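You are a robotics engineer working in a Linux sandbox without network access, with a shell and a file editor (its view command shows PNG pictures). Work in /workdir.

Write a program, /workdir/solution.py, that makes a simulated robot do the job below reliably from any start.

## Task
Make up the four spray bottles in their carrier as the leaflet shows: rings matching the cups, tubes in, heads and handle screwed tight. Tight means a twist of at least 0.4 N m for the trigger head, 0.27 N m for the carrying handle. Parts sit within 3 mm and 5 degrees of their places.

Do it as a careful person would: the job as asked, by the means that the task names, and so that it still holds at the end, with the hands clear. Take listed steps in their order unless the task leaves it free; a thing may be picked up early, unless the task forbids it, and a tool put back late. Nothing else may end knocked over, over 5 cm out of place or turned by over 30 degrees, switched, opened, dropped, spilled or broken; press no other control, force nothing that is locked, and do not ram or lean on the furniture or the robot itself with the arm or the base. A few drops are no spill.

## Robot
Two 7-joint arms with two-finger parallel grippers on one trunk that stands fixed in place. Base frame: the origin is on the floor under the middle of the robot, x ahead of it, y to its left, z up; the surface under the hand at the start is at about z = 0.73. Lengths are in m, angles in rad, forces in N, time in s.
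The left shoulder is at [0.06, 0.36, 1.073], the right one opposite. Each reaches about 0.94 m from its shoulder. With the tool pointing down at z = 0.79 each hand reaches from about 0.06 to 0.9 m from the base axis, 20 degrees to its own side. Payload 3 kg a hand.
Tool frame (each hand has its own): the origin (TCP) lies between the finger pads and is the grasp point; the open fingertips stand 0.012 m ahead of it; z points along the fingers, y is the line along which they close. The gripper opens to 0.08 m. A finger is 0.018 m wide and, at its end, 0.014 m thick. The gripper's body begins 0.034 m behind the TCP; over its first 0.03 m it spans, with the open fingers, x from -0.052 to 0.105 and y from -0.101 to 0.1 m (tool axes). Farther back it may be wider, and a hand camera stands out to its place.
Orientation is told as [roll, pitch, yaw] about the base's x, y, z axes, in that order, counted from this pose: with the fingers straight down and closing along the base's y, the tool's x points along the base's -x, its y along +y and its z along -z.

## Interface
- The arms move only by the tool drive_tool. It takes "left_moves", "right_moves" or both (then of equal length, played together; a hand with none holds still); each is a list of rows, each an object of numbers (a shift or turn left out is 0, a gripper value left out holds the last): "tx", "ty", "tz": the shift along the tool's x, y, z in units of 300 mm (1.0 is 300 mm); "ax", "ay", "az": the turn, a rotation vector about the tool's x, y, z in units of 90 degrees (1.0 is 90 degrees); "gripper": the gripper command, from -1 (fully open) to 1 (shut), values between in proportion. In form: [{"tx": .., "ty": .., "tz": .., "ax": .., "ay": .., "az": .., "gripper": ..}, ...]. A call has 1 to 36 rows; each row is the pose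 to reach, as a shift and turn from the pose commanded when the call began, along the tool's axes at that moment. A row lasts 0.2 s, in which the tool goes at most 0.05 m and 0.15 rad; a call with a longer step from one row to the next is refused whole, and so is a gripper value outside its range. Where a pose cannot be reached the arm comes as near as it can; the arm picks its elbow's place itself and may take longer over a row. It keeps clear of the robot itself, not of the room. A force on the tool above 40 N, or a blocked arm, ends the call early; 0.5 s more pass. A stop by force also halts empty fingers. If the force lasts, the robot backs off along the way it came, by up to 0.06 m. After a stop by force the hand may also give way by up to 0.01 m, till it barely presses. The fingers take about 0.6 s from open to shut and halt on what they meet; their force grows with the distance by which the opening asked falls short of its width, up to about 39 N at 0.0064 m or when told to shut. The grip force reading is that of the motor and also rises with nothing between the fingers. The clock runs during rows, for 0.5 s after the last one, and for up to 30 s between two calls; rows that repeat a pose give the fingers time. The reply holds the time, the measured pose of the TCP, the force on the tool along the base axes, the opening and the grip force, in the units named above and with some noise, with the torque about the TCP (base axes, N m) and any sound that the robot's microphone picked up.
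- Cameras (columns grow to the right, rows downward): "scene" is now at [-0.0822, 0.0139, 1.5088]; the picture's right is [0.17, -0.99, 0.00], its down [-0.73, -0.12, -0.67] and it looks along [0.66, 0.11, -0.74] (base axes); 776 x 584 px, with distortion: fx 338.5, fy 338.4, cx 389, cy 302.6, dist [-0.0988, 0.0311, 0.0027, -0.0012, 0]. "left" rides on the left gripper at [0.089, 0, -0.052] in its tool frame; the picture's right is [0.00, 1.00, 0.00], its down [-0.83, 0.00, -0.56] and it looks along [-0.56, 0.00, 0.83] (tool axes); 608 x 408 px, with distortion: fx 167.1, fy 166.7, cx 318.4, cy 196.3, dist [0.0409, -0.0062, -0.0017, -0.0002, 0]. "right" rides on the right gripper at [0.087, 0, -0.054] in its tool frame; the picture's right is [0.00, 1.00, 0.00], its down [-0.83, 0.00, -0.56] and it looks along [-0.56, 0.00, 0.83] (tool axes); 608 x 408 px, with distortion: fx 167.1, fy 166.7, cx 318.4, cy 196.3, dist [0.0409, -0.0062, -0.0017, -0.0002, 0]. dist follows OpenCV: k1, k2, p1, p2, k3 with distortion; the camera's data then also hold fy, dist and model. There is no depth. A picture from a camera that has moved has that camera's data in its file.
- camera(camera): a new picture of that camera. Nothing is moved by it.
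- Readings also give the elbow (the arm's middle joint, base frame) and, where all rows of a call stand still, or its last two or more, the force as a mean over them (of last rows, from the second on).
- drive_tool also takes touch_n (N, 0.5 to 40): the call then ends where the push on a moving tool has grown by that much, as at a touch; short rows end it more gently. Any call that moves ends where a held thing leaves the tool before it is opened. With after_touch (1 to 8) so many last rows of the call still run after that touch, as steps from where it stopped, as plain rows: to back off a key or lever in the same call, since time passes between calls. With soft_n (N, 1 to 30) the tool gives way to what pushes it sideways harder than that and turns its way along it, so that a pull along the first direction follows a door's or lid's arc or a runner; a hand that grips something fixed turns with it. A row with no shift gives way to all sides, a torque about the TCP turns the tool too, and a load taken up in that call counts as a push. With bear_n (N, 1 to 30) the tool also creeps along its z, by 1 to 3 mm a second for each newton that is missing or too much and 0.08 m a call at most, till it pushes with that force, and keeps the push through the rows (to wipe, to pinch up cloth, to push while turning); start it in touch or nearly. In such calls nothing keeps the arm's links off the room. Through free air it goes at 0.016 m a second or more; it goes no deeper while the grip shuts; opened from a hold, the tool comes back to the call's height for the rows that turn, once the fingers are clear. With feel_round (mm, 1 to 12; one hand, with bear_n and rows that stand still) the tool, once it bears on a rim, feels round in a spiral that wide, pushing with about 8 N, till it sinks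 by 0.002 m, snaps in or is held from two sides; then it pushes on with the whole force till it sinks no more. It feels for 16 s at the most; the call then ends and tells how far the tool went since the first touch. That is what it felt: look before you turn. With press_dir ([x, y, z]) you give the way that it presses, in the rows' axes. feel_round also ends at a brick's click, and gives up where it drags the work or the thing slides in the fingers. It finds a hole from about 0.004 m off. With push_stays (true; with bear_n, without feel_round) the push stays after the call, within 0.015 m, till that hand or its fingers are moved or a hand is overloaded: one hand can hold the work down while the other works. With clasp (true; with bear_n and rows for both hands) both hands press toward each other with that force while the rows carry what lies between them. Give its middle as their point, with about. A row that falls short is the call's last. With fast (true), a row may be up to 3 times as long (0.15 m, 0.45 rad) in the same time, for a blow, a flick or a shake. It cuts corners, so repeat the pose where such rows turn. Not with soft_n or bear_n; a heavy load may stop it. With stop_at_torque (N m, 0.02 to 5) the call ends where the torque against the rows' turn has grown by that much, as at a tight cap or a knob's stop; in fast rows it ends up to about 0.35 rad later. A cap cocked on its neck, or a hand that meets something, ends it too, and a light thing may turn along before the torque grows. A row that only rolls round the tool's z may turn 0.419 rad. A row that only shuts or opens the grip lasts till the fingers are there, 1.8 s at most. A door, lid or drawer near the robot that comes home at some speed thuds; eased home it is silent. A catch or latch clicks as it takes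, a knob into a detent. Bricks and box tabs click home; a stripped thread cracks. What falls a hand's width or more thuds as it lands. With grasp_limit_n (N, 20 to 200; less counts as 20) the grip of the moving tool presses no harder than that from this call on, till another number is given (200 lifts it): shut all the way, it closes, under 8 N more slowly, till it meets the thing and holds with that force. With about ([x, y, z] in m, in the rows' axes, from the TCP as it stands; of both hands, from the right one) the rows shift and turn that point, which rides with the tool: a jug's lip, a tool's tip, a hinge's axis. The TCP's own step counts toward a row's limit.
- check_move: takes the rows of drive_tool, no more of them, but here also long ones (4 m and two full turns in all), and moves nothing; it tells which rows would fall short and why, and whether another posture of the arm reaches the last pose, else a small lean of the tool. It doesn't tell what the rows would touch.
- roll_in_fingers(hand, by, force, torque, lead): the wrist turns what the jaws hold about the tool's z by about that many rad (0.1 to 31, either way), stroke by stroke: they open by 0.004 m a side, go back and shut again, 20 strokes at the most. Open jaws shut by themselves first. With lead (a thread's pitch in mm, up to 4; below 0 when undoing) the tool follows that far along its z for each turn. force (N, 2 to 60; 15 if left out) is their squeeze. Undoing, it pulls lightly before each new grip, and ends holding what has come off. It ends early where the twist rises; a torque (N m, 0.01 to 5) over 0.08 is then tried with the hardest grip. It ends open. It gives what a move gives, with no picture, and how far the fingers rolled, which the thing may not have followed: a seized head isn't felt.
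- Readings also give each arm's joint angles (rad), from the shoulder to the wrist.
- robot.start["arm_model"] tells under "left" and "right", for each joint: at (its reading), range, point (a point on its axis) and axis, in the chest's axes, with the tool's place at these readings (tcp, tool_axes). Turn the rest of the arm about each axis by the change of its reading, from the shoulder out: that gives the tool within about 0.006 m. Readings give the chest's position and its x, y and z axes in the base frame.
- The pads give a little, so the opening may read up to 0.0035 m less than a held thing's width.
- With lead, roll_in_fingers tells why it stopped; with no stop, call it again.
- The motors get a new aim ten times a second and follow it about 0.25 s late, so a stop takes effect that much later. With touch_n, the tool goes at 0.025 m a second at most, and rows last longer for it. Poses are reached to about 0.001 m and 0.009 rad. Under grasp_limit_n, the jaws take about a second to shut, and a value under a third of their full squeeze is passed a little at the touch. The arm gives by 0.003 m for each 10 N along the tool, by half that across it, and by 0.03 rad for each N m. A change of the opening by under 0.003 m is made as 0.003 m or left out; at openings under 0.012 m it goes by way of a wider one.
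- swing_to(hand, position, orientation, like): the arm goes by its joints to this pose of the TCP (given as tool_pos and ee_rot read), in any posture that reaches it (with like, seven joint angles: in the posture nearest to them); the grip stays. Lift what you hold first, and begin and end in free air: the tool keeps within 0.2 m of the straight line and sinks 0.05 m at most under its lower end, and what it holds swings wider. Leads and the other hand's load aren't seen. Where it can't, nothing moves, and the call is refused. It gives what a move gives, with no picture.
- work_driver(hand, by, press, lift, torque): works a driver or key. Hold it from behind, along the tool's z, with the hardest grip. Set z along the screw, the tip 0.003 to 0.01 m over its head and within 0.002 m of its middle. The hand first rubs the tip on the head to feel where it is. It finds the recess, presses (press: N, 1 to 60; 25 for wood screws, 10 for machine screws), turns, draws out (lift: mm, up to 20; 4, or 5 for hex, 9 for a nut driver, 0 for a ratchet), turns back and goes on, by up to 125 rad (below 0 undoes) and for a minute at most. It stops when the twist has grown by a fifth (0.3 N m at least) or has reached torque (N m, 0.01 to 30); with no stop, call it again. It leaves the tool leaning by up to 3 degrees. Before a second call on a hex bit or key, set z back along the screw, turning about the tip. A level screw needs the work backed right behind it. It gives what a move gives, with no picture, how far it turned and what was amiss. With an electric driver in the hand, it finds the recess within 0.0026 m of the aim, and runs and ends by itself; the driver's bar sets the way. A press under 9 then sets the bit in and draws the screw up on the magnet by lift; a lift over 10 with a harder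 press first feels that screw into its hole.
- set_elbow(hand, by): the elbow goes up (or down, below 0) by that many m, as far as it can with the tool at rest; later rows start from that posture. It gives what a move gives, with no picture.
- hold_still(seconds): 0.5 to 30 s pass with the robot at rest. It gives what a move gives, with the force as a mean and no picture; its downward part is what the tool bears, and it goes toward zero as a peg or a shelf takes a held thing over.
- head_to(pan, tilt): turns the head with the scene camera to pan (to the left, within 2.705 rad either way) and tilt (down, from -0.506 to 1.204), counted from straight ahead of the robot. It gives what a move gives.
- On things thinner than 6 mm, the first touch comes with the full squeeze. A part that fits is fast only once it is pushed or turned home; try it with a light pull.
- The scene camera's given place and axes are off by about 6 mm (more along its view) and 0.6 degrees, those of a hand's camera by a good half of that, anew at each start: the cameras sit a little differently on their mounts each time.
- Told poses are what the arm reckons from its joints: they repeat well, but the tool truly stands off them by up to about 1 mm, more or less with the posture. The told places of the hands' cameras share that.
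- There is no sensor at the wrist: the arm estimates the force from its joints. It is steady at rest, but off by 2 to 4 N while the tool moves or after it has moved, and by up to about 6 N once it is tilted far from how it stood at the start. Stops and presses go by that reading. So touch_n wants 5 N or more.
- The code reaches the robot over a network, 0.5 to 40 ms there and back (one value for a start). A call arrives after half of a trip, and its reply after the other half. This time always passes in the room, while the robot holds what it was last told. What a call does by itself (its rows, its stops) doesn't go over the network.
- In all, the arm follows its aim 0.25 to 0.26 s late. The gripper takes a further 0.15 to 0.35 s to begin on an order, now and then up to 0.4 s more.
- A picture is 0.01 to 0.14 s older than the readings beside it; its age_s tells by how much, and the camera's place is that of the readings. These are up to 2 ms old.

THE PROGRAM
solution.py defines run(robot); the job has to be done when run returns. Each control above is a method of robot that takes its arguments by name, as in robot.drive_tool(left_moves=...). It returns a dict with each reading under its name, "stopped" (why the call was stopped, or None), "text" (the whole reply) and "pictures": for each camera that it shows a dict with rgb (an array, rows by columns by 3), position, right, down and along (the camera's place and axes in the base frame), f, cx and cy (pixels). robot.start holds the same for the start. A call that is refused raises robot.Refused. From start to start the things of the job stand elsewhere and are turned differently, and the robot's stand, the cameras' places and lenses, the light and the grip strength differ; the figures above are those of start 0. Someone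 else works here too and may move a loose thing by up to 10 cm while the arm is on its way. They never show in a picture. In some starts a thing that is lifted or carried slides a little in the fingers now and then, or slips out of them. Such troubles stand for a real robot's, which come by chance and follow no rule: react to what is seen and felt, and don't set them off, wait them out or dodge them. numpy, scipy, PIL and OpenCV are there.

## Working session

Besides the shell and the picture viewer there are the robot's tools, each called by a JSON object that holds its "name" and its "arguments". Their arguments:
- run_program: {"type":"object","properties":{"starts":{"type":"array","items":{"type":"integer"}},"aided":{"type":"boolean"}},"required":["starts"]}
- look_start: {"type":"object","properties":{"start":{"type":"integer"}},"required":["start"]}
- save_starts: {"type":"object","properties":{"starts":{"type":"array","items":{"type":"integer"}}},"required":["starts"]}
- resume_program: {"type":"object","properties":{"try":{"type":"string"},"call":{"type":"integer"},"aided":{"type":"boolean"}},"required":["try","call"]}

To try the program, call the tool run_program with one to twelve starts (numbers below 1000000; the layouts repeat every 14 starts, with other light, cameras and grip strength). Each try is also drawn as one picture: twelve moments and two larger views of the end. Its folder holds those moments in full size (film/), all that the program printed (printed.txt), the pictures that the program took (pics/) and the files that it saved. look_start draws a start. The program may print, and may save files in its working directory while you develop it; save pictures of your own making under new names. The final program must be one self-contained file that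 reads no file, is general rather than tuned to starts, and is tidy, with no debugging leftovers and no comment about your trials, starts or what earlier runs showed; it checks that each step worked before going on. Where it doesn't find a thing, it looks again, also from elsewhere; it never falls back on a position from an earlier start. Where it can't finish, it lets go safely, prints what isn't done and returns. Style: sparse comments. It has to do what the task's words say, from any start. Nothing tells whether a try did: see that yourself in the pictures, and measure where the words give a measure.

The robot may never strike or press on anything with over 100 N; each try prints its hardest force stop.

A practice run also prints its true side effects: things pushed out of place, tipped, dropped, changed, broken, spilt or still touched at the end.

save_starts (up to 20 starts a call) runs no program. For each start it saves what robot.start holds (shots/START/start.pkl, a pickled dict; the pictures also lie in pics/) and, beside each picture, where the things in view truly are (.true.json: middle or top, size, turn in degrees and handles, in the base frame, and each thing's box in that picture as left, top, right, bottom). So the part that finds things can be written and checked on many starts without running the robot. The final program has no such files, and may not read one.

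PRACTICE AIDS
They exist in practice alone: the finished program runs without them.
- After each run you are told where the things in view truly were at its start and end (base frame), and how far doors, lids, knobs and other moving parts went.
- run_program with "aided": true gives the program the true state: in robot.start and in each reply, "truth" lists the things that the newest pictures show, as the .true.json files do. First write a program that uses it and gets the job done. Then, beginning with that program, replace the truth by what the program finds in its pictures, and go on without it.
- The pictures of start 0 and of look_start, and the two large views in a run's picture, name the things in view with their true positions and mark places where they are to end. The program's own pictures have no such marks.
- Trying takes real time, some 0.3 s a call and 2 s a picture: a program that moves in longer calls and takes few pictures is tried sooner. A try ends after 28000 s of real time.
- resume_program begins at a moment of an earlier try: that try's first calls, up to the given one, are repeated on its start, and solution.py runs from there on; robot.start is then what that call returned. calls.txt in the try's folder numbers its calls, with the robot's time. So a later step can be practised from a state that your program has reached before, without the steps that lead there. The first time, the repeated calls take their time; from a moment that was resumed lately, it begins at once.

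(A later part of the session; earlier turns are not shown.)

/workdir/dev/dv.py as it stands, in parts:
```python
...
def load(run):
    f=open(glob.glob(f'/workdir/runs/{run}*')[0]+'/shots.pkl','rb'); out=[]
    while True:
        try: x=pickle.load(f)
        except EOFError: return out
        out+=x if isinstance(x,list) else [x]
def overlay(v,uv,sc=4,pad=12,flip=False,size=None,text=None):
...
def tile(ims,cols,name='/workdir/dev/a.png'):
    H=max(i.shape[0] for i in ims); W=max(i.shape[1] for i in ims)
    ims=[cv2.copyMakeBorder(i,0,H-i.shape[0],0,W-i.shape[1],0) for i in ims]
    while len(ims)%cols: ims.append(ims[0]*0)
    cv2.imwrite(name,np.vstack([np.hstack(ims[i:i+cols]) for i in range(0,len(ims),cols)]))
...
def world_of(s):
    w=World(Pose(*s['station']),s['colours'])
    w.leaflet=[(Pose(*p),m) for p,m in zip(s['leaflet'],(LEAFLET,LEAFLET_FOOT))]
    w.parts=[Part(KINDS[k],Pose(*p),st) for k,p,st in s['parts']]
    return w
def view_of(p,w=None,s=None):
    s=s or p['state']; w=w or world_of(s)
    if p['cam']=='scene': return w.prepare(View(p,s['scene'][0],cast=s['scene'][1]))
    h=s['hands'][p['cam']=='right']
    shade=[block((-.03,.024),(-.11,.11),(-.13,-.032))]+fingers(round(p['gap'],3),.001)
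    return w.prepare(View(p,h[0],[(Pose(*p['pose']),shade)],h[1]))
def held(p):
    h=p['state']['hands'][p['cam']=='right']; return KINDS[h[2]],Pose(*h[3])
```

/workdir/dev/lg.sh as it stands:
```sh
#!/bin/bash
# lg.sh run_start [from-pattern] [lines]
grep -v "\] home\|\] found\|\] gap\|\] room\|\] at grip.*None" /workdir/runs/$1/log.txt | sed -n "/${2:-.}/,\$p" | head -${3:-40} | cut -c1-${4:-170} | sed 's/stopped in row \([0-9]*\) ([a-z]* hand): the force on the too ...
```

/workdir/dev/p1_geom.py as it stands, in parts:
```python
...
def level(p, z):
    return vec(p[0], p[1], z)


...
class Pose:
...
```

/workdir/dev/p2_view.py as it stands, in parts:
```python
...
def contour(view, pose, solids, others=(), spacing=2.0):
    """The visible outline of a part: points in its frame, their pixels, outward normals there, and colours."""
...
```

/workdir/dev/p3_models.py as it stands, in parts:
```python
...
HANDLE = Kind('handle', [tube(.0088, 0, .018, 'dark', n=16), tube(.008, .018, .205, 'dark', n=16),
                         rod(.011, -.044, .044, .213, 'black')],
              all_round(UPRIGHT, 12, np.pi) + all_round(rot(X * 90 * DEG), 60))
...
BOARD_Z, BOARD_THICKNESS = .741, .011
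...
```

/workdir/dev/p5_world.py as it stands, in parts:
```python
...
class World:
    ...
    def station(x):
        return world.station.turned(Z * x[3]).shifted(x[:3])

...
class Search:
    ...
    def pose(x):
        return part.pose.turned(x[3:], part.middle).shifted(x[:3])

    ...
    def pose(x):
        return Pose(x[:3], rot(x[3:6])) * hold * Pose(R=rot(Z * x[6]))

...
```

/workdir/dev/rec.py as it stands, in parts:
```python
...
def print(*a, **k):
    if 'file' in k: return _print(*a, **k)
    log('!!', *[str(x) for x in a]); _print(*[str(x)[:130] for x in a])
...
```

{"name": "run_program", "arguments": {"starts": [8,3], "aided": true}}

```text
start 8: the program ran to its end; ended at 666 s after 499 calls; force stops 2, the hardest at 50 N; side effects: none; picture: runs/022_start8/film.png
truly, at the start (base frame, m): clear bottle middle [0.44, 0.152, 0.816], turned 85.0 degrees; red neck ring middle [0.45, 0.358, 0.747], turned 167.0 degrees; dip tube middle [0.581, -0.193, 0.818], turned -90.0 degrees; clear bottle middle [0.274, 0.249, 0.816], turned 17.0 degrees; blue neck ring middle [0.412, 0.237, 0.747], turned 160.0 degrees; dip tube middle [0.58, -0.247, 0.818], turned -90.0 degrees; clear bottle middle [0.56, 0.19, 0.816], turned -90.0 degrees; yellow neck ring middle [0.303, 0.463, 0.736], turned 104.0 degrees; dip tube middle [0.58, -0.302, 0.818], turned -90.0 degrees; clear bottle middle [0.709, 0.496, 0.757], turned -80.0 degrees; green neck ring middle [0.326, 0.018, 0.747], turned 100.0 degrees; dip tube middle [0.58, -0.357, 0.818], turned -90.0 degrees; trigger head middle [0.476, -0.45, 0.744], turned -54.0 degrees; trigger head middle [0.308, -0.356, 0.754], turned -76.0 degrees; trigger head middle [0.442, -0.184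, 0.754], turned -70.0 degrees; trigger head middle [0.435, -0.268, 0.754], turned -1.0 degrees
truly, at the end (base frame, m): clear bottle middle [0.441, 0.152, 0.816], turned 85.0 degrees; red neck ring middle [0.451, 0.358, 0.747], turned 167.0 degrees; dip tube middle [0.582, -0.194, 0.818], turned -90.0 degrees; clear bottle middle [0.275, 0.249, 0.816], turned 17.0 degrees; blue neck ring middle [0.413, 0.237, 0.747], turned 160.0 degrees; dip tube middle [0.581, -0.248, 0.818], turned -90.0 degrees; clear bottle middle [0.561, 0.19, 0.816], turned -90.0 degrees; yellow neck ring middle [0.303, 0.463, 0.736], turned 104.0 degrees; dip tube middle [0.581, -0.303, 0.818], turned -90.0 degrees; clear bottle middle [0.709, 0.496, 0.757], turned -80.0 degrees; green neck ring middle [0.327, 0.018, 0.747], turned 100.0 degrees; dip tube middle [0.581, -0.358, 0.818], turned -90.0 degrees; trigger head middle [0.476, -0.451, 0.744], turned -53.0 degrees; trigger head middle [0.308, -0.357, 0.754], turned -76.0 degrees; trigger head middle [0.442, -0.184, 0.754], turned -70.0 degrees; trigger head middle [0.435, -0.268, 0.754], turned -1.0 degrees
screw handle: handle: the handle is not where it should be
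fit: handle: the handle is not where it should be
fit: handle: the handle is not where it should be
fit: handle: the handle slipped out of the fingers
fit: handle: no hand can take one
fit: handle: the left hand was stopped: stopped in row 1 (left hand): the force on the tool passed its limit at 50 N (the readings
fit: handle: no hand can take one
fit: handle: the handle is not where it should be
fit: handle: the handle is not where it should be
not done: fit: handle; screw handle: handle

start 3: the program ran to its end; ended at 26 s after 14 calls; force stops 0; side effects: none; picture: runs/022_start3/film.png
truly, at the start (base frame, m): clear bottle middle [0.523, 0.058, 0.816], turned -59.0 degrees; red neck ring middle [0.737, 0.156, 0.747], turned -134.0 degrees; dip tube middle [0.831, -0.243, 0.818], turned -90.0 degrees; clear bottle middle [0.763, 0.281, 0.816], turned 81.0 degrees; blue neck ring middle [0.512, 0.237, 0.744], turned 27.0 degrees; dip tube middle [0.83, -0.297, 0.818], turned -90.0 degrees; clear bottle middle [0.824, 0.1, 0.816], turned -123.0 degrees; yellow neck ring middle [0.666, 0.357, 0.747], turned -58.0 degrees; dip tube middle [0.83, -0.352, 0.818], turned -90.0 degrees; clear bottle middle [0.906, 0.245, 0.805], turned 5.0 degrees; green neck ring middle [0.663, 0.282, 0.747], turned 43.0 degrees; dip tube middle [0.83, -0.408, 0.818], turned -90.0 degrees; trigger head middle [0.552, -0.095, 0.754], turned -93.0 degrees; trigger head middle [0.662, -0.45, 0.754], turned -117.0 degrees; trigger head middle [0.538, -0.425, 0.754], turned 0.0 degrees; trigger head middle [0.753, -0.333, 0.754], turned 34.0 degrees
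truly, at the end (base frame, m): clear bottle middle [0.523, 0.058, 0.816], turned -59.0 degrees; red neck ring middle [0.737, 0.156, 0.747], turned -134.0 degrees; dip tube middle [0.831, -0.243, 0.818], turned -90.0 degrees; clear bottle middle [0.763, 0.281, 0.816], turned 81.0 degrees; blue neck ring middle [0.512, 0.237, 0.744], turned 27.0 degrees; dip tube middle [0.83, -0.297, 0.818], turned -90.0 degrees; clear bottle middle [0.824, 0.1, 0.816], turned -123.0 degrees; yellow neck ring middle [0.666, 0.357, 0.747], turned -58.0 degrees; dip tube middle [0.83, -0.352, 0.818], turned -90.0 degrees; clear bottle middle [0.906, 0.245, 0.805], turned 5.0 degrees; green neck ring middle [0.663, 0.282, 0.747], turned 43.0 degrees; dip tube middle [0.83, -0.408, 0.818], turned -90.0 degrees; trigger head middle [0.552, -0.095, 0.754], turned -93.0 degrees; trigger head middle [0.662, -0.45, 0.754], turned -117.0 degrees; trigger head middle [0.538, -0.425, 0.754], turned 0.0 degrees; trigger head middle [0.753, -0.333, 0.754], turned 34.0 degrees
stopping: the left hand was stopped: out of reach
not done: everything
```

```bash
cd /workdir; dev/lg.sh 022_start8 "calib" 200 210 | grep -v stands | head -50; tail -3 runs/022_start3/calls.txt | cut -c1-200; cat runs/022_start3/log.txt | cut -c1-200
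```

```text
[13 p4 t21] calibrated left [ 0.0034 -0.0017 0.0073 -0.0021 -0.0002 -0.008 ] [0.4897 0.0045 0.7411] 0.9048
[22 p7 t38] calibrated right [0.0017 0.0004 0.008 0.005 0.003 0.0024] [0.4897 0.0049 0.7411] 0.8751
[27 p7 t47] elbow [ 0.03 -0.838 0.417 2.815 0.368 1.314 0.162] [ 0.353 -0.771 0.11 2.822 0.157 1.255 0.365]
[34 p9 t52] elbow [-0.028 -0.284 -0.297 2.436 -0.147 1.147 -0.237] [-0.028 -0.283 -0.297 2.436 -0.147 1.147 -0.236]
[40 p10 t58] elbow [ 0.447 -0.34 0.438 2.48 0.305 1.114 0.7 ] [ 0.447 -0.342 0.438 2.48 0.307 1.112 0.698]
[50 p14 t64] === step 0 fit handle 0 cpu 12 wall 69
[50 p14 t64] pick handle left [0.5394 0.3902 0.8543] 0 0.021 0.0381 1.0
[53 p15 t74] confirm handle [0.5445 0.3899 0.8543] [ 0.0051 -0.0003 -0.0001] [ 0.1633 0.3049 -0.2025] 0.7597
[55 p16 t75] confirm handle [0.5443 0.3896 0.8542] [-0.0002 -0.0004 -0.0001] [-0.0697 0.0804 -0.0158] 0.752
[62 p16 t87] elbow [ 0.431 0.058 0.262 2.073 -0.017 1.011 -0.607] [ 0.431 0.058 0.262 2.075 -0.017 1.011 -0.606]
[63 p17 t87] hold handle [0.0056 0.0006 0.0009] [-0.3219 2.1008 0.5892] 0.7745
[63 p17 t87] marks [-0.0001 -0.0003 -0.0001] 0.8143
[66 p17 t92] insert 0.0096 [-0.0001 -0.0006 0.0096] [-0.8 0. 1.2] touch 7
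[71 p17 t96] elbow [ 0.417 0.035 0.262 2.11 0.028 0.965 -0.635] [ 0.417 0.037 0.262 2.11 0.028 0.965 -0.634]
[72 p18 t96] hold handle [-0.0012 0.0003 0.0007] [-0.1022 -0.2882 -0.0822] 0.8085
[72 p18 t96] marks [-0.0003 0.0001 -0.0002] 0.8118
[77 p18 t103] insert 0.001 [0.0002 0.0001 0.001 ] [-0.7 -1.1 0.5] touch 13
[80 p19 t106] confirm handle [ 0.4915 -0.0012 0.8883] [ 0.0018 -0.0063 0.0003] [ 0.3252 -0.0217 0.4781] 0.5
[80 p19 t106] === step 1 screw_handle handle 0 cpu 13 wall 110
[80 p19 t106] turn grip right 0 -180.0 140.0
[85 p20 t114] confirm handle [0.4914 0.0005 0.8881] [-0.0001 0.0011 -0.0002] [-0.0523 -0.1694 -0.0083] 0.6286
[96 p20 t137] handle 180.0 [0.4913 0.0005 0.9885] [0.4904 0.0037 0.9897] [ -0.1975 0.0381 -179.9085] [-3. 3.3 8.4] -0.13 -0.08 None
[99 p20 t141] turn grip right 0 -180.0 140.0
[102 p21 t150] confirm handle [ 0.4925 -0.0021 0.8892] [ 0.0008 -0.0025 -0.0005] [0.0162 0.0116 0.2608] 0.5786
[113 p21 t174] handle 360.0 [ 0.4923 -0.0022 0.9894] [0.4911 0.0022 0.992 ] [ -0.2625 0.5785 -179.6785] [-3. 3.4 8.4] -0.22 -0.1033 None
[116 p21 t178] turn grip right 0 -180.0 130.0
[119 p22 t186] confirm handle [ 0.4936 -0.0051 0.8911] [ 0.0012 -0.003 -0.001 ] [ 0.0145 0.019 -0.0027] 0.6369
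[130 p22 t209] handle 540.0 [ 0.4936 -0.0053 0.9912] [ 0.4919 -0.0005 0.996 ] [ 0.2537 0.7292 -179.5056] [-5. 5.1 14.2] -0.1 -0.0833 None
[133 p22 t213] turn grip right 0 -180.0 130.0
[136 p23 t221] confirm handle [ 0.4951 -0.0099 0.8945] [ 0.0015 -0.0048 -0.0015] [ 0.0238 0.0146 -0.0231] 0.5809
[138 p24 t222] confirm handle [ 0.4945 -0.0088 0.8937] [-0.0006 0.0011 -0.0009] [-0.096 -0.0314 0.0938] 0.5172
[150 p24 t251] handle 720.0 [ 0.4949 -0.009 0.9939] [ 0.4922 -0.003 1.0004] [ 0.7233 0.4019 -179.5042] [-6.4 6.7 18.8] -0.2733 0.03 None
[153 p24 t255] turn grip right 0 -180.0 130.0
[156 p25 t263] confirm handle [ 0.494 -0.0073 0.8989] [-0.0006 0.0017 -0.0015] [-0.1599 0.052 -0.2605] 0.4767
[166 p25 t276] handle 900.0 [ 0.494 -0.0064 0.9988] [ 0.4932 -0.0067 0.9987] [ 0. -0. -6.8182] [ 0.1 -1.2 -1.7] -0.34 0.19 stopped in row 6 (right hand): the torque grew by the amount asked; the comm
[170 p25 t279] more 3 -3.094 0.1467 0.0205 [-1.2 -1.9 -0.1] None
[174 p25 t283] more 6 -6.1879 0.11 0.0205 [ 0.1 -2.3 -0.5] None
[178 p25 t287] more 9 -8.9954 0.1467 0.0205 [-3.5 -1. -0.9] None
[182 p25 t290] more 12 -12.0894 -0.07 0.0205 [-1.9 -1.8 0.7] None
[186 p25 t294] more 15 -15.1833 0.2367 0.0205 [-2.7 -1.1 2.8] None
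[190 p25 t298] more 18 -17.8762 0.3233 0.0205 [-2.5 -2.2 1.5] None
[194 p25 t302] more 21 -20.9706 0.19 0.0205 [-3. -1.6 1.5] None
[198 p25 t305] more 24 -24.0646 0.4167 0.0205 [-3.7 -2.4 2.1] None
[202 p25 t309] more 27 -26.9866 0.09 0.0205 [-3.3 -2.6 4.6] None
[206 p25 t313] more 30 -29.8514 0.0967 0.0205 [-3.1 -3.4 3.3] None
[210 p25 t316] more 33 -32.7729 0.2733 0.0205 [-3.4 -1.8 3.5] None
[214 p25 t321] open 0.1633
[216 p25 t323] turn grip left 0 -310.0 0.0
[221 p25 t331] elbow [-0.182 0.115 0.911 2.005 -0.105 1.068 1.946] [-0.182 0.113 0.911 2.007 -0.103 1.066 1.944]
[222 p26 t331] confirm handle [ 0.4877 -0.0054 0.8993] [-0.0061 0.0021 -0.0014] [-0.09 -0.2441 0.3196] 0.4425
12 21.4 s drive_tool
13 21.8 s check_move
14 25.9 s drive_tool
[12 p3 t21] !! stopping: the left hand was stopped: out of reach
[14 p3 t26] !! not done: everything
[14 p3 t26] end cpu 2 wall 21
```

View /workdir/runs/022_start8/film.png

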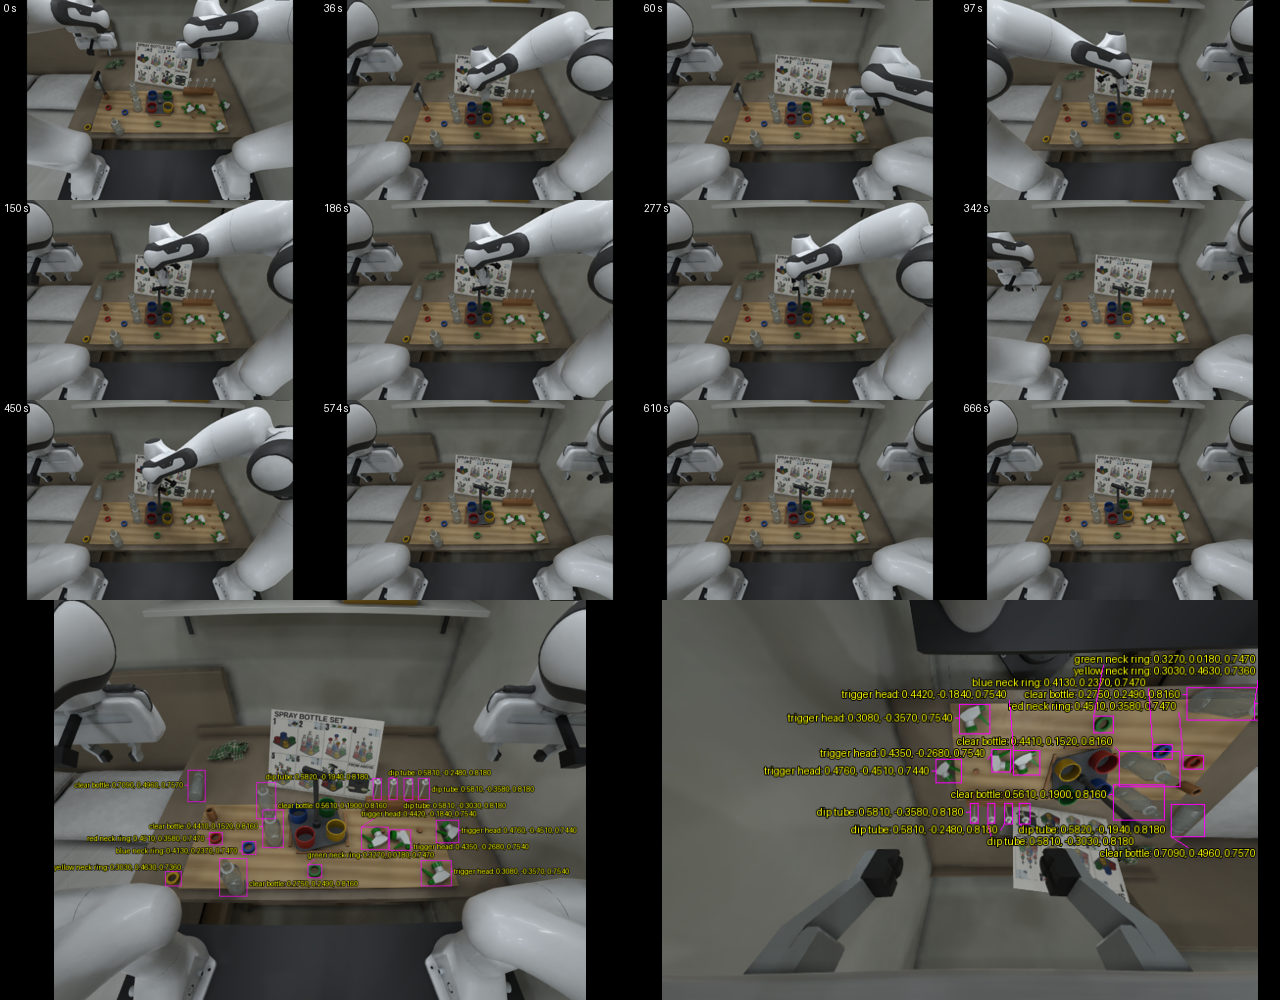

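```bash
cd /workdir/dev; cat > y18.py <<'E'
from dv import *
sh=load('022_start8'); ims=[]
for i in (14,16,17,18,19,20,21,22,24):
    p=sh[i]; s=p['state']; w=world_of(s); v=view_of(p,w)
    t=[x for x in p['truth'] if 'handle' in x['name']]; print(i,[(x['centre'],x['size'],x['tilt'],x.get('turn')) for x in t] or [x for x in p['truth']][:0])
    if s['hands'][p['cam']=='right'][2]: k,h=held(p); pose=Pose(*p['pose'])*Pose(*sh[i+1]['state']['hands'][p['cam']=='right'][3])
    else:
        part=next(q for q in w.parts if q.kind is HANDLE); pose=part.pose
        if i>17: pose=Pose(level(w.station.p,BOARD_Z+.035),pose.R)
    if i in (14,16,18,19): ims.append(overlay(v,contour(v,pose,HANDLE.solids)[1],size=560,pad=20))
tile(ims,4)
E
python y18.py
```

```text
14 []
16 []
17 []
18 []
19 []
20 []
21 []
22 []
24 []
```

View /workdir/dev/a.png

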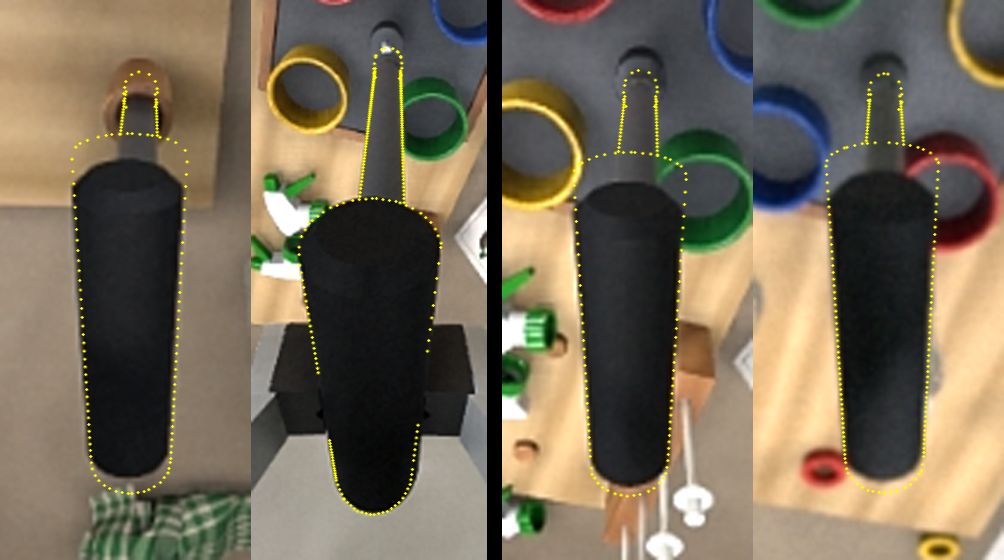

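```bash
cd /workdir; ls; ls dev; wc -l dev/p*_*.py; cat dev/mk.sh; cat dev/things.txt | head -60
```

```text
dev
pics
runs
shots
solution.py
start0
a.png
b.png
base.py
cal.pkl
dv.py
e1.py
e2.py
fix1.npy
fix2.npy
head.npy
heads1.pkl
holds.pkl
lg.sh
m1.png
mk.sh
mont.py
p1_geom.py
p2_view.py
p3_models.py
p4_arm.py
p5_world.py
p6_plan.py
p7_rig.py
p8_job.py
rec.py
show.py
t1.py
t10.py
t11.py
t12.py
t2.py
t3.py
t4.py
t5.py
t6.py
t7.py
t8.py
t9.py
things.txt
u1.py
u2.py
u3.py
u4.py
u5.py
v1.py
v2.py
v3.py
v4.py
vis.py
w0.py
w1.py
w2.py
w3.py
w4.py
w5.py
worlds.pkl
x1.py
x2.py
y1.py
y10.py
y11.py
y12.py
y13.py
y14.py
y15.py
y16.py
y17.py
y18.py
y2.py
y3.py
y4.py
y5.py
y6.py
y7.py
y8.py
y9.py
  182 dev/p1_geom.py
  218 dev/p2_view.py
  151 dev/p3_models.py
  185 dev/p4_arm.py
  373 dev/p5_world.py
  320 dev/p6_plan.py
  329 dev/p7_rig.py
  224 dev/p8_job.py
 1982 total
#!/bin/bash
cd /workdir/dev; cat p[0-9]*_*.py rec.py "$@" > ../solution.py
--- 0
   blue neck ring [0.501, 0.149, 0.747] [0.042, 0.042, 0.013] -127.0 0 {}
   clear bottle [0.422, 0.209, 0.816] [0.054, 0.054, 0.15] 177.0 0 {}
   clear bottle [0.498, 0.268, 0.816] [0.054, 0.054, 0.15] 179.0 0 {}
   clear bottle [0.71, 0.24, 0.816] [0.054, 0.054, 0.15] -90.0 0 {}
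   clear bottle [0.869, 0.319, 0.756] [0.054, 0.054, 0.15] -97.0 90 {}
   dip tube [0.729, -0.252, 0.818] [0.023, 0.023, 0.154] -90.0 1 {}
   dip tube [0.73, -0.308, 0.818] [0.023, 0.023, 0.154] -90.0 0 {}
   dip tube [0.73, -0.197, 0.818] [0.023, 0.023, 0.154] -90.0 0 {}
   dip tube [0.731, -0.143, 0.818] [0.023, 0.023, 0.154] -90.0 1 {}
   green neck ring [0.612, 0.324, 0.747] [0.042, 0.042, 0.013] -129.0 0 {}
   red neck ring [0.423, 0.433, 0.747] [0.042, 0.042, 0.013] 9.0 0 {}
   trigger head [0.426, -0.205, 0.753] [0.079, 0.032, 0.06] 106.0 96 {}
   trigger head [0.44, -0.088, 0.754] [0.079, 0.032, 0.06] 53.0 99 {}
   trigger head [0.525, -0.088, 0.754] [0.079, 0.032, 0.06] 158.0 99 {}
   trigger head [0.539, -0.265, 0.754] [0.079, 0.032, 0.06] 69.0 99 {}
   yellow neck ring [0.449, 0.359, 0.747] [0.042, 0.042, 0.013] 85.0 0 {}
--- 1
   blue neck ring [0.486, 0.301, 0.747] [0.042, 0.042, 0.013] 41.0 0 {}
   clear bottle [0.44, 0.414, 0.816] [0.054, 0.054, 0.15] 85.0 0 {}
   clear bottle [0.562, 0.35, 0.816] [0.054, 0.054, 0.15] -83.0 0 {}
   clear bottle [0.723, 0.197, 0.816] [0.054, 0.054, 0.15] 59.0 0 {}
   clear bottle [0.739, 0.379, 0.816] [0.054, 0.054, 0.15] -169.0 0 {}
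   dip tube [0.729, -0.251, 0.818] [0.023, 0.023, 0.154] -90.0 1 {}
   dip tube [0.73, -0.307, 0.818] [0.023, 0.023, 0.154] -90.0 0 {}
   dip tube [0.73, -0.197, 0.818] [0.023, 0.023, 0.154] -90.0 0 {}
   dip tube [0.731, -0.143, 0.818] [0.023, 0.023, 0.154] -90.0 1 {}
   green neck ring [0.598, 0.233, 0.747] [0.042, 0.042, 0.013] 32.0 0 {}
   red neck ring [0.425, 0.107, 0.747] [0.042, 0.042, 0.013] -72.0 0 {}
   trigger head [0.498, -0.379, 0.75] [0.079, 0.032, 0.06] 72.0 97 {}
   trigger head [0.501, -0.055, 0.754] [0.079, 0.032, 0.06] -7.0 99 {}
   trigger head [0.513, -0.122, 0.754] [0.079, 0.032, 0.06] -7.0 99 {}
   trigger head [0.612, -0.097, 0.754] [0.079, 0.032, 0.06] -79.0 99 {}
   yellow neck ring [0.547, 0.458, 0.747] [0.042, 0.042, 0.013] 74.0 0 {}
--- 2
   blue neck ring [0.49, 0.492, 0.745] [0.042, 0.042, 0.013] -96.0 26 {}
   clear bottle [0.483, 0.228, 0.816] [0.054, 0.054, 0.15] -105.0 0 {}
   clear bottle [0.583, 0.333, 0.816] [0.054, 0.054, 0.15] -54.0 0 {}
   clear bottle [0.641, 0.21, 0.816] [0.054, 0.054, 0.15] -105.0 0 {}
   clear bottle [0.829, 0.426, 0.757] [0.054, 0.054, 0.15] -84.0 90 {}
   dip tube [0.679, -0.252, 0.818] [0.023, 0.023, 0.154] -90.0 1 {}
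   dip tube [0.68, -0.308, 0.818] [0.023, 0.023, 0.154] -90.0 0 {}
   dip tube [0.68, -0.197, 0.818] [0.023, 0.023, 0.154] -90.0 0 {}
   dip tube [0.681, -0.143, 0.818] [0.023, 0.023, 0.154] -90.0 1 {}
   green neck ring [0.359, 0.404, 0.744] [0.042, 0.042, 0.013] 5.0 22 {}
   red neck ring [0.415, 0.514, 0.736] [0.042, 0.042, 0.013] 67.0 0 {}
   trigger head [0.455, 0.035, 0.754] [0.079, 0.032, 0.06] -3.0 92 {}
   trigger head [0.489, -0.262, 0.754] [0.079, 0.032, 0.06] 112.0 99 {}
   trigger head [0.539, -0.398, 0.746] [0.079, 0.032, 0.06] -66.0 97 {}
   trigger head [0.547, -0.099, 0.754] [0.079, 0.032, 0.06] -36.0 99 {}
   yellow neck ring [0.364, 0.273, 0.745] [0.042, 0.042, 0.013] -99.0 27 {}
--- 3
   blue neck ring [0.512, 0.237, 0.744] [0.042, 0.042, 0.013] 27.0 24 {}
   clear bottle [0.523, 0.058, 0.816] [0.054, 0.054, 0.15] -59.0 0 {}
   clear bottle [0.763, 0.281, 0.816] [0.054, 0.054, 0.15] 81.0 0 {}
   clear bottle [0.824, 0.1, 0.816] [0.054, 0.054, 0.15] -123.0 0 {}
   clear bottle [0.906, 0.245, 0.805] [0.054, 0.054, 0.15] 5.0 0 {}
   dip tube [0.83, -0.408, 0.818] [0.023, 0.023, 0.154] -90.0 0 {}
   dip tube [0.83, -0.352, 0.818] [0.023, 0.023, 0.154] -90.0 0 {}
   dip tube [0.83, -0.297, 0.818] [0.023, 0.023, 0.154] -90.0 0 {}
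```

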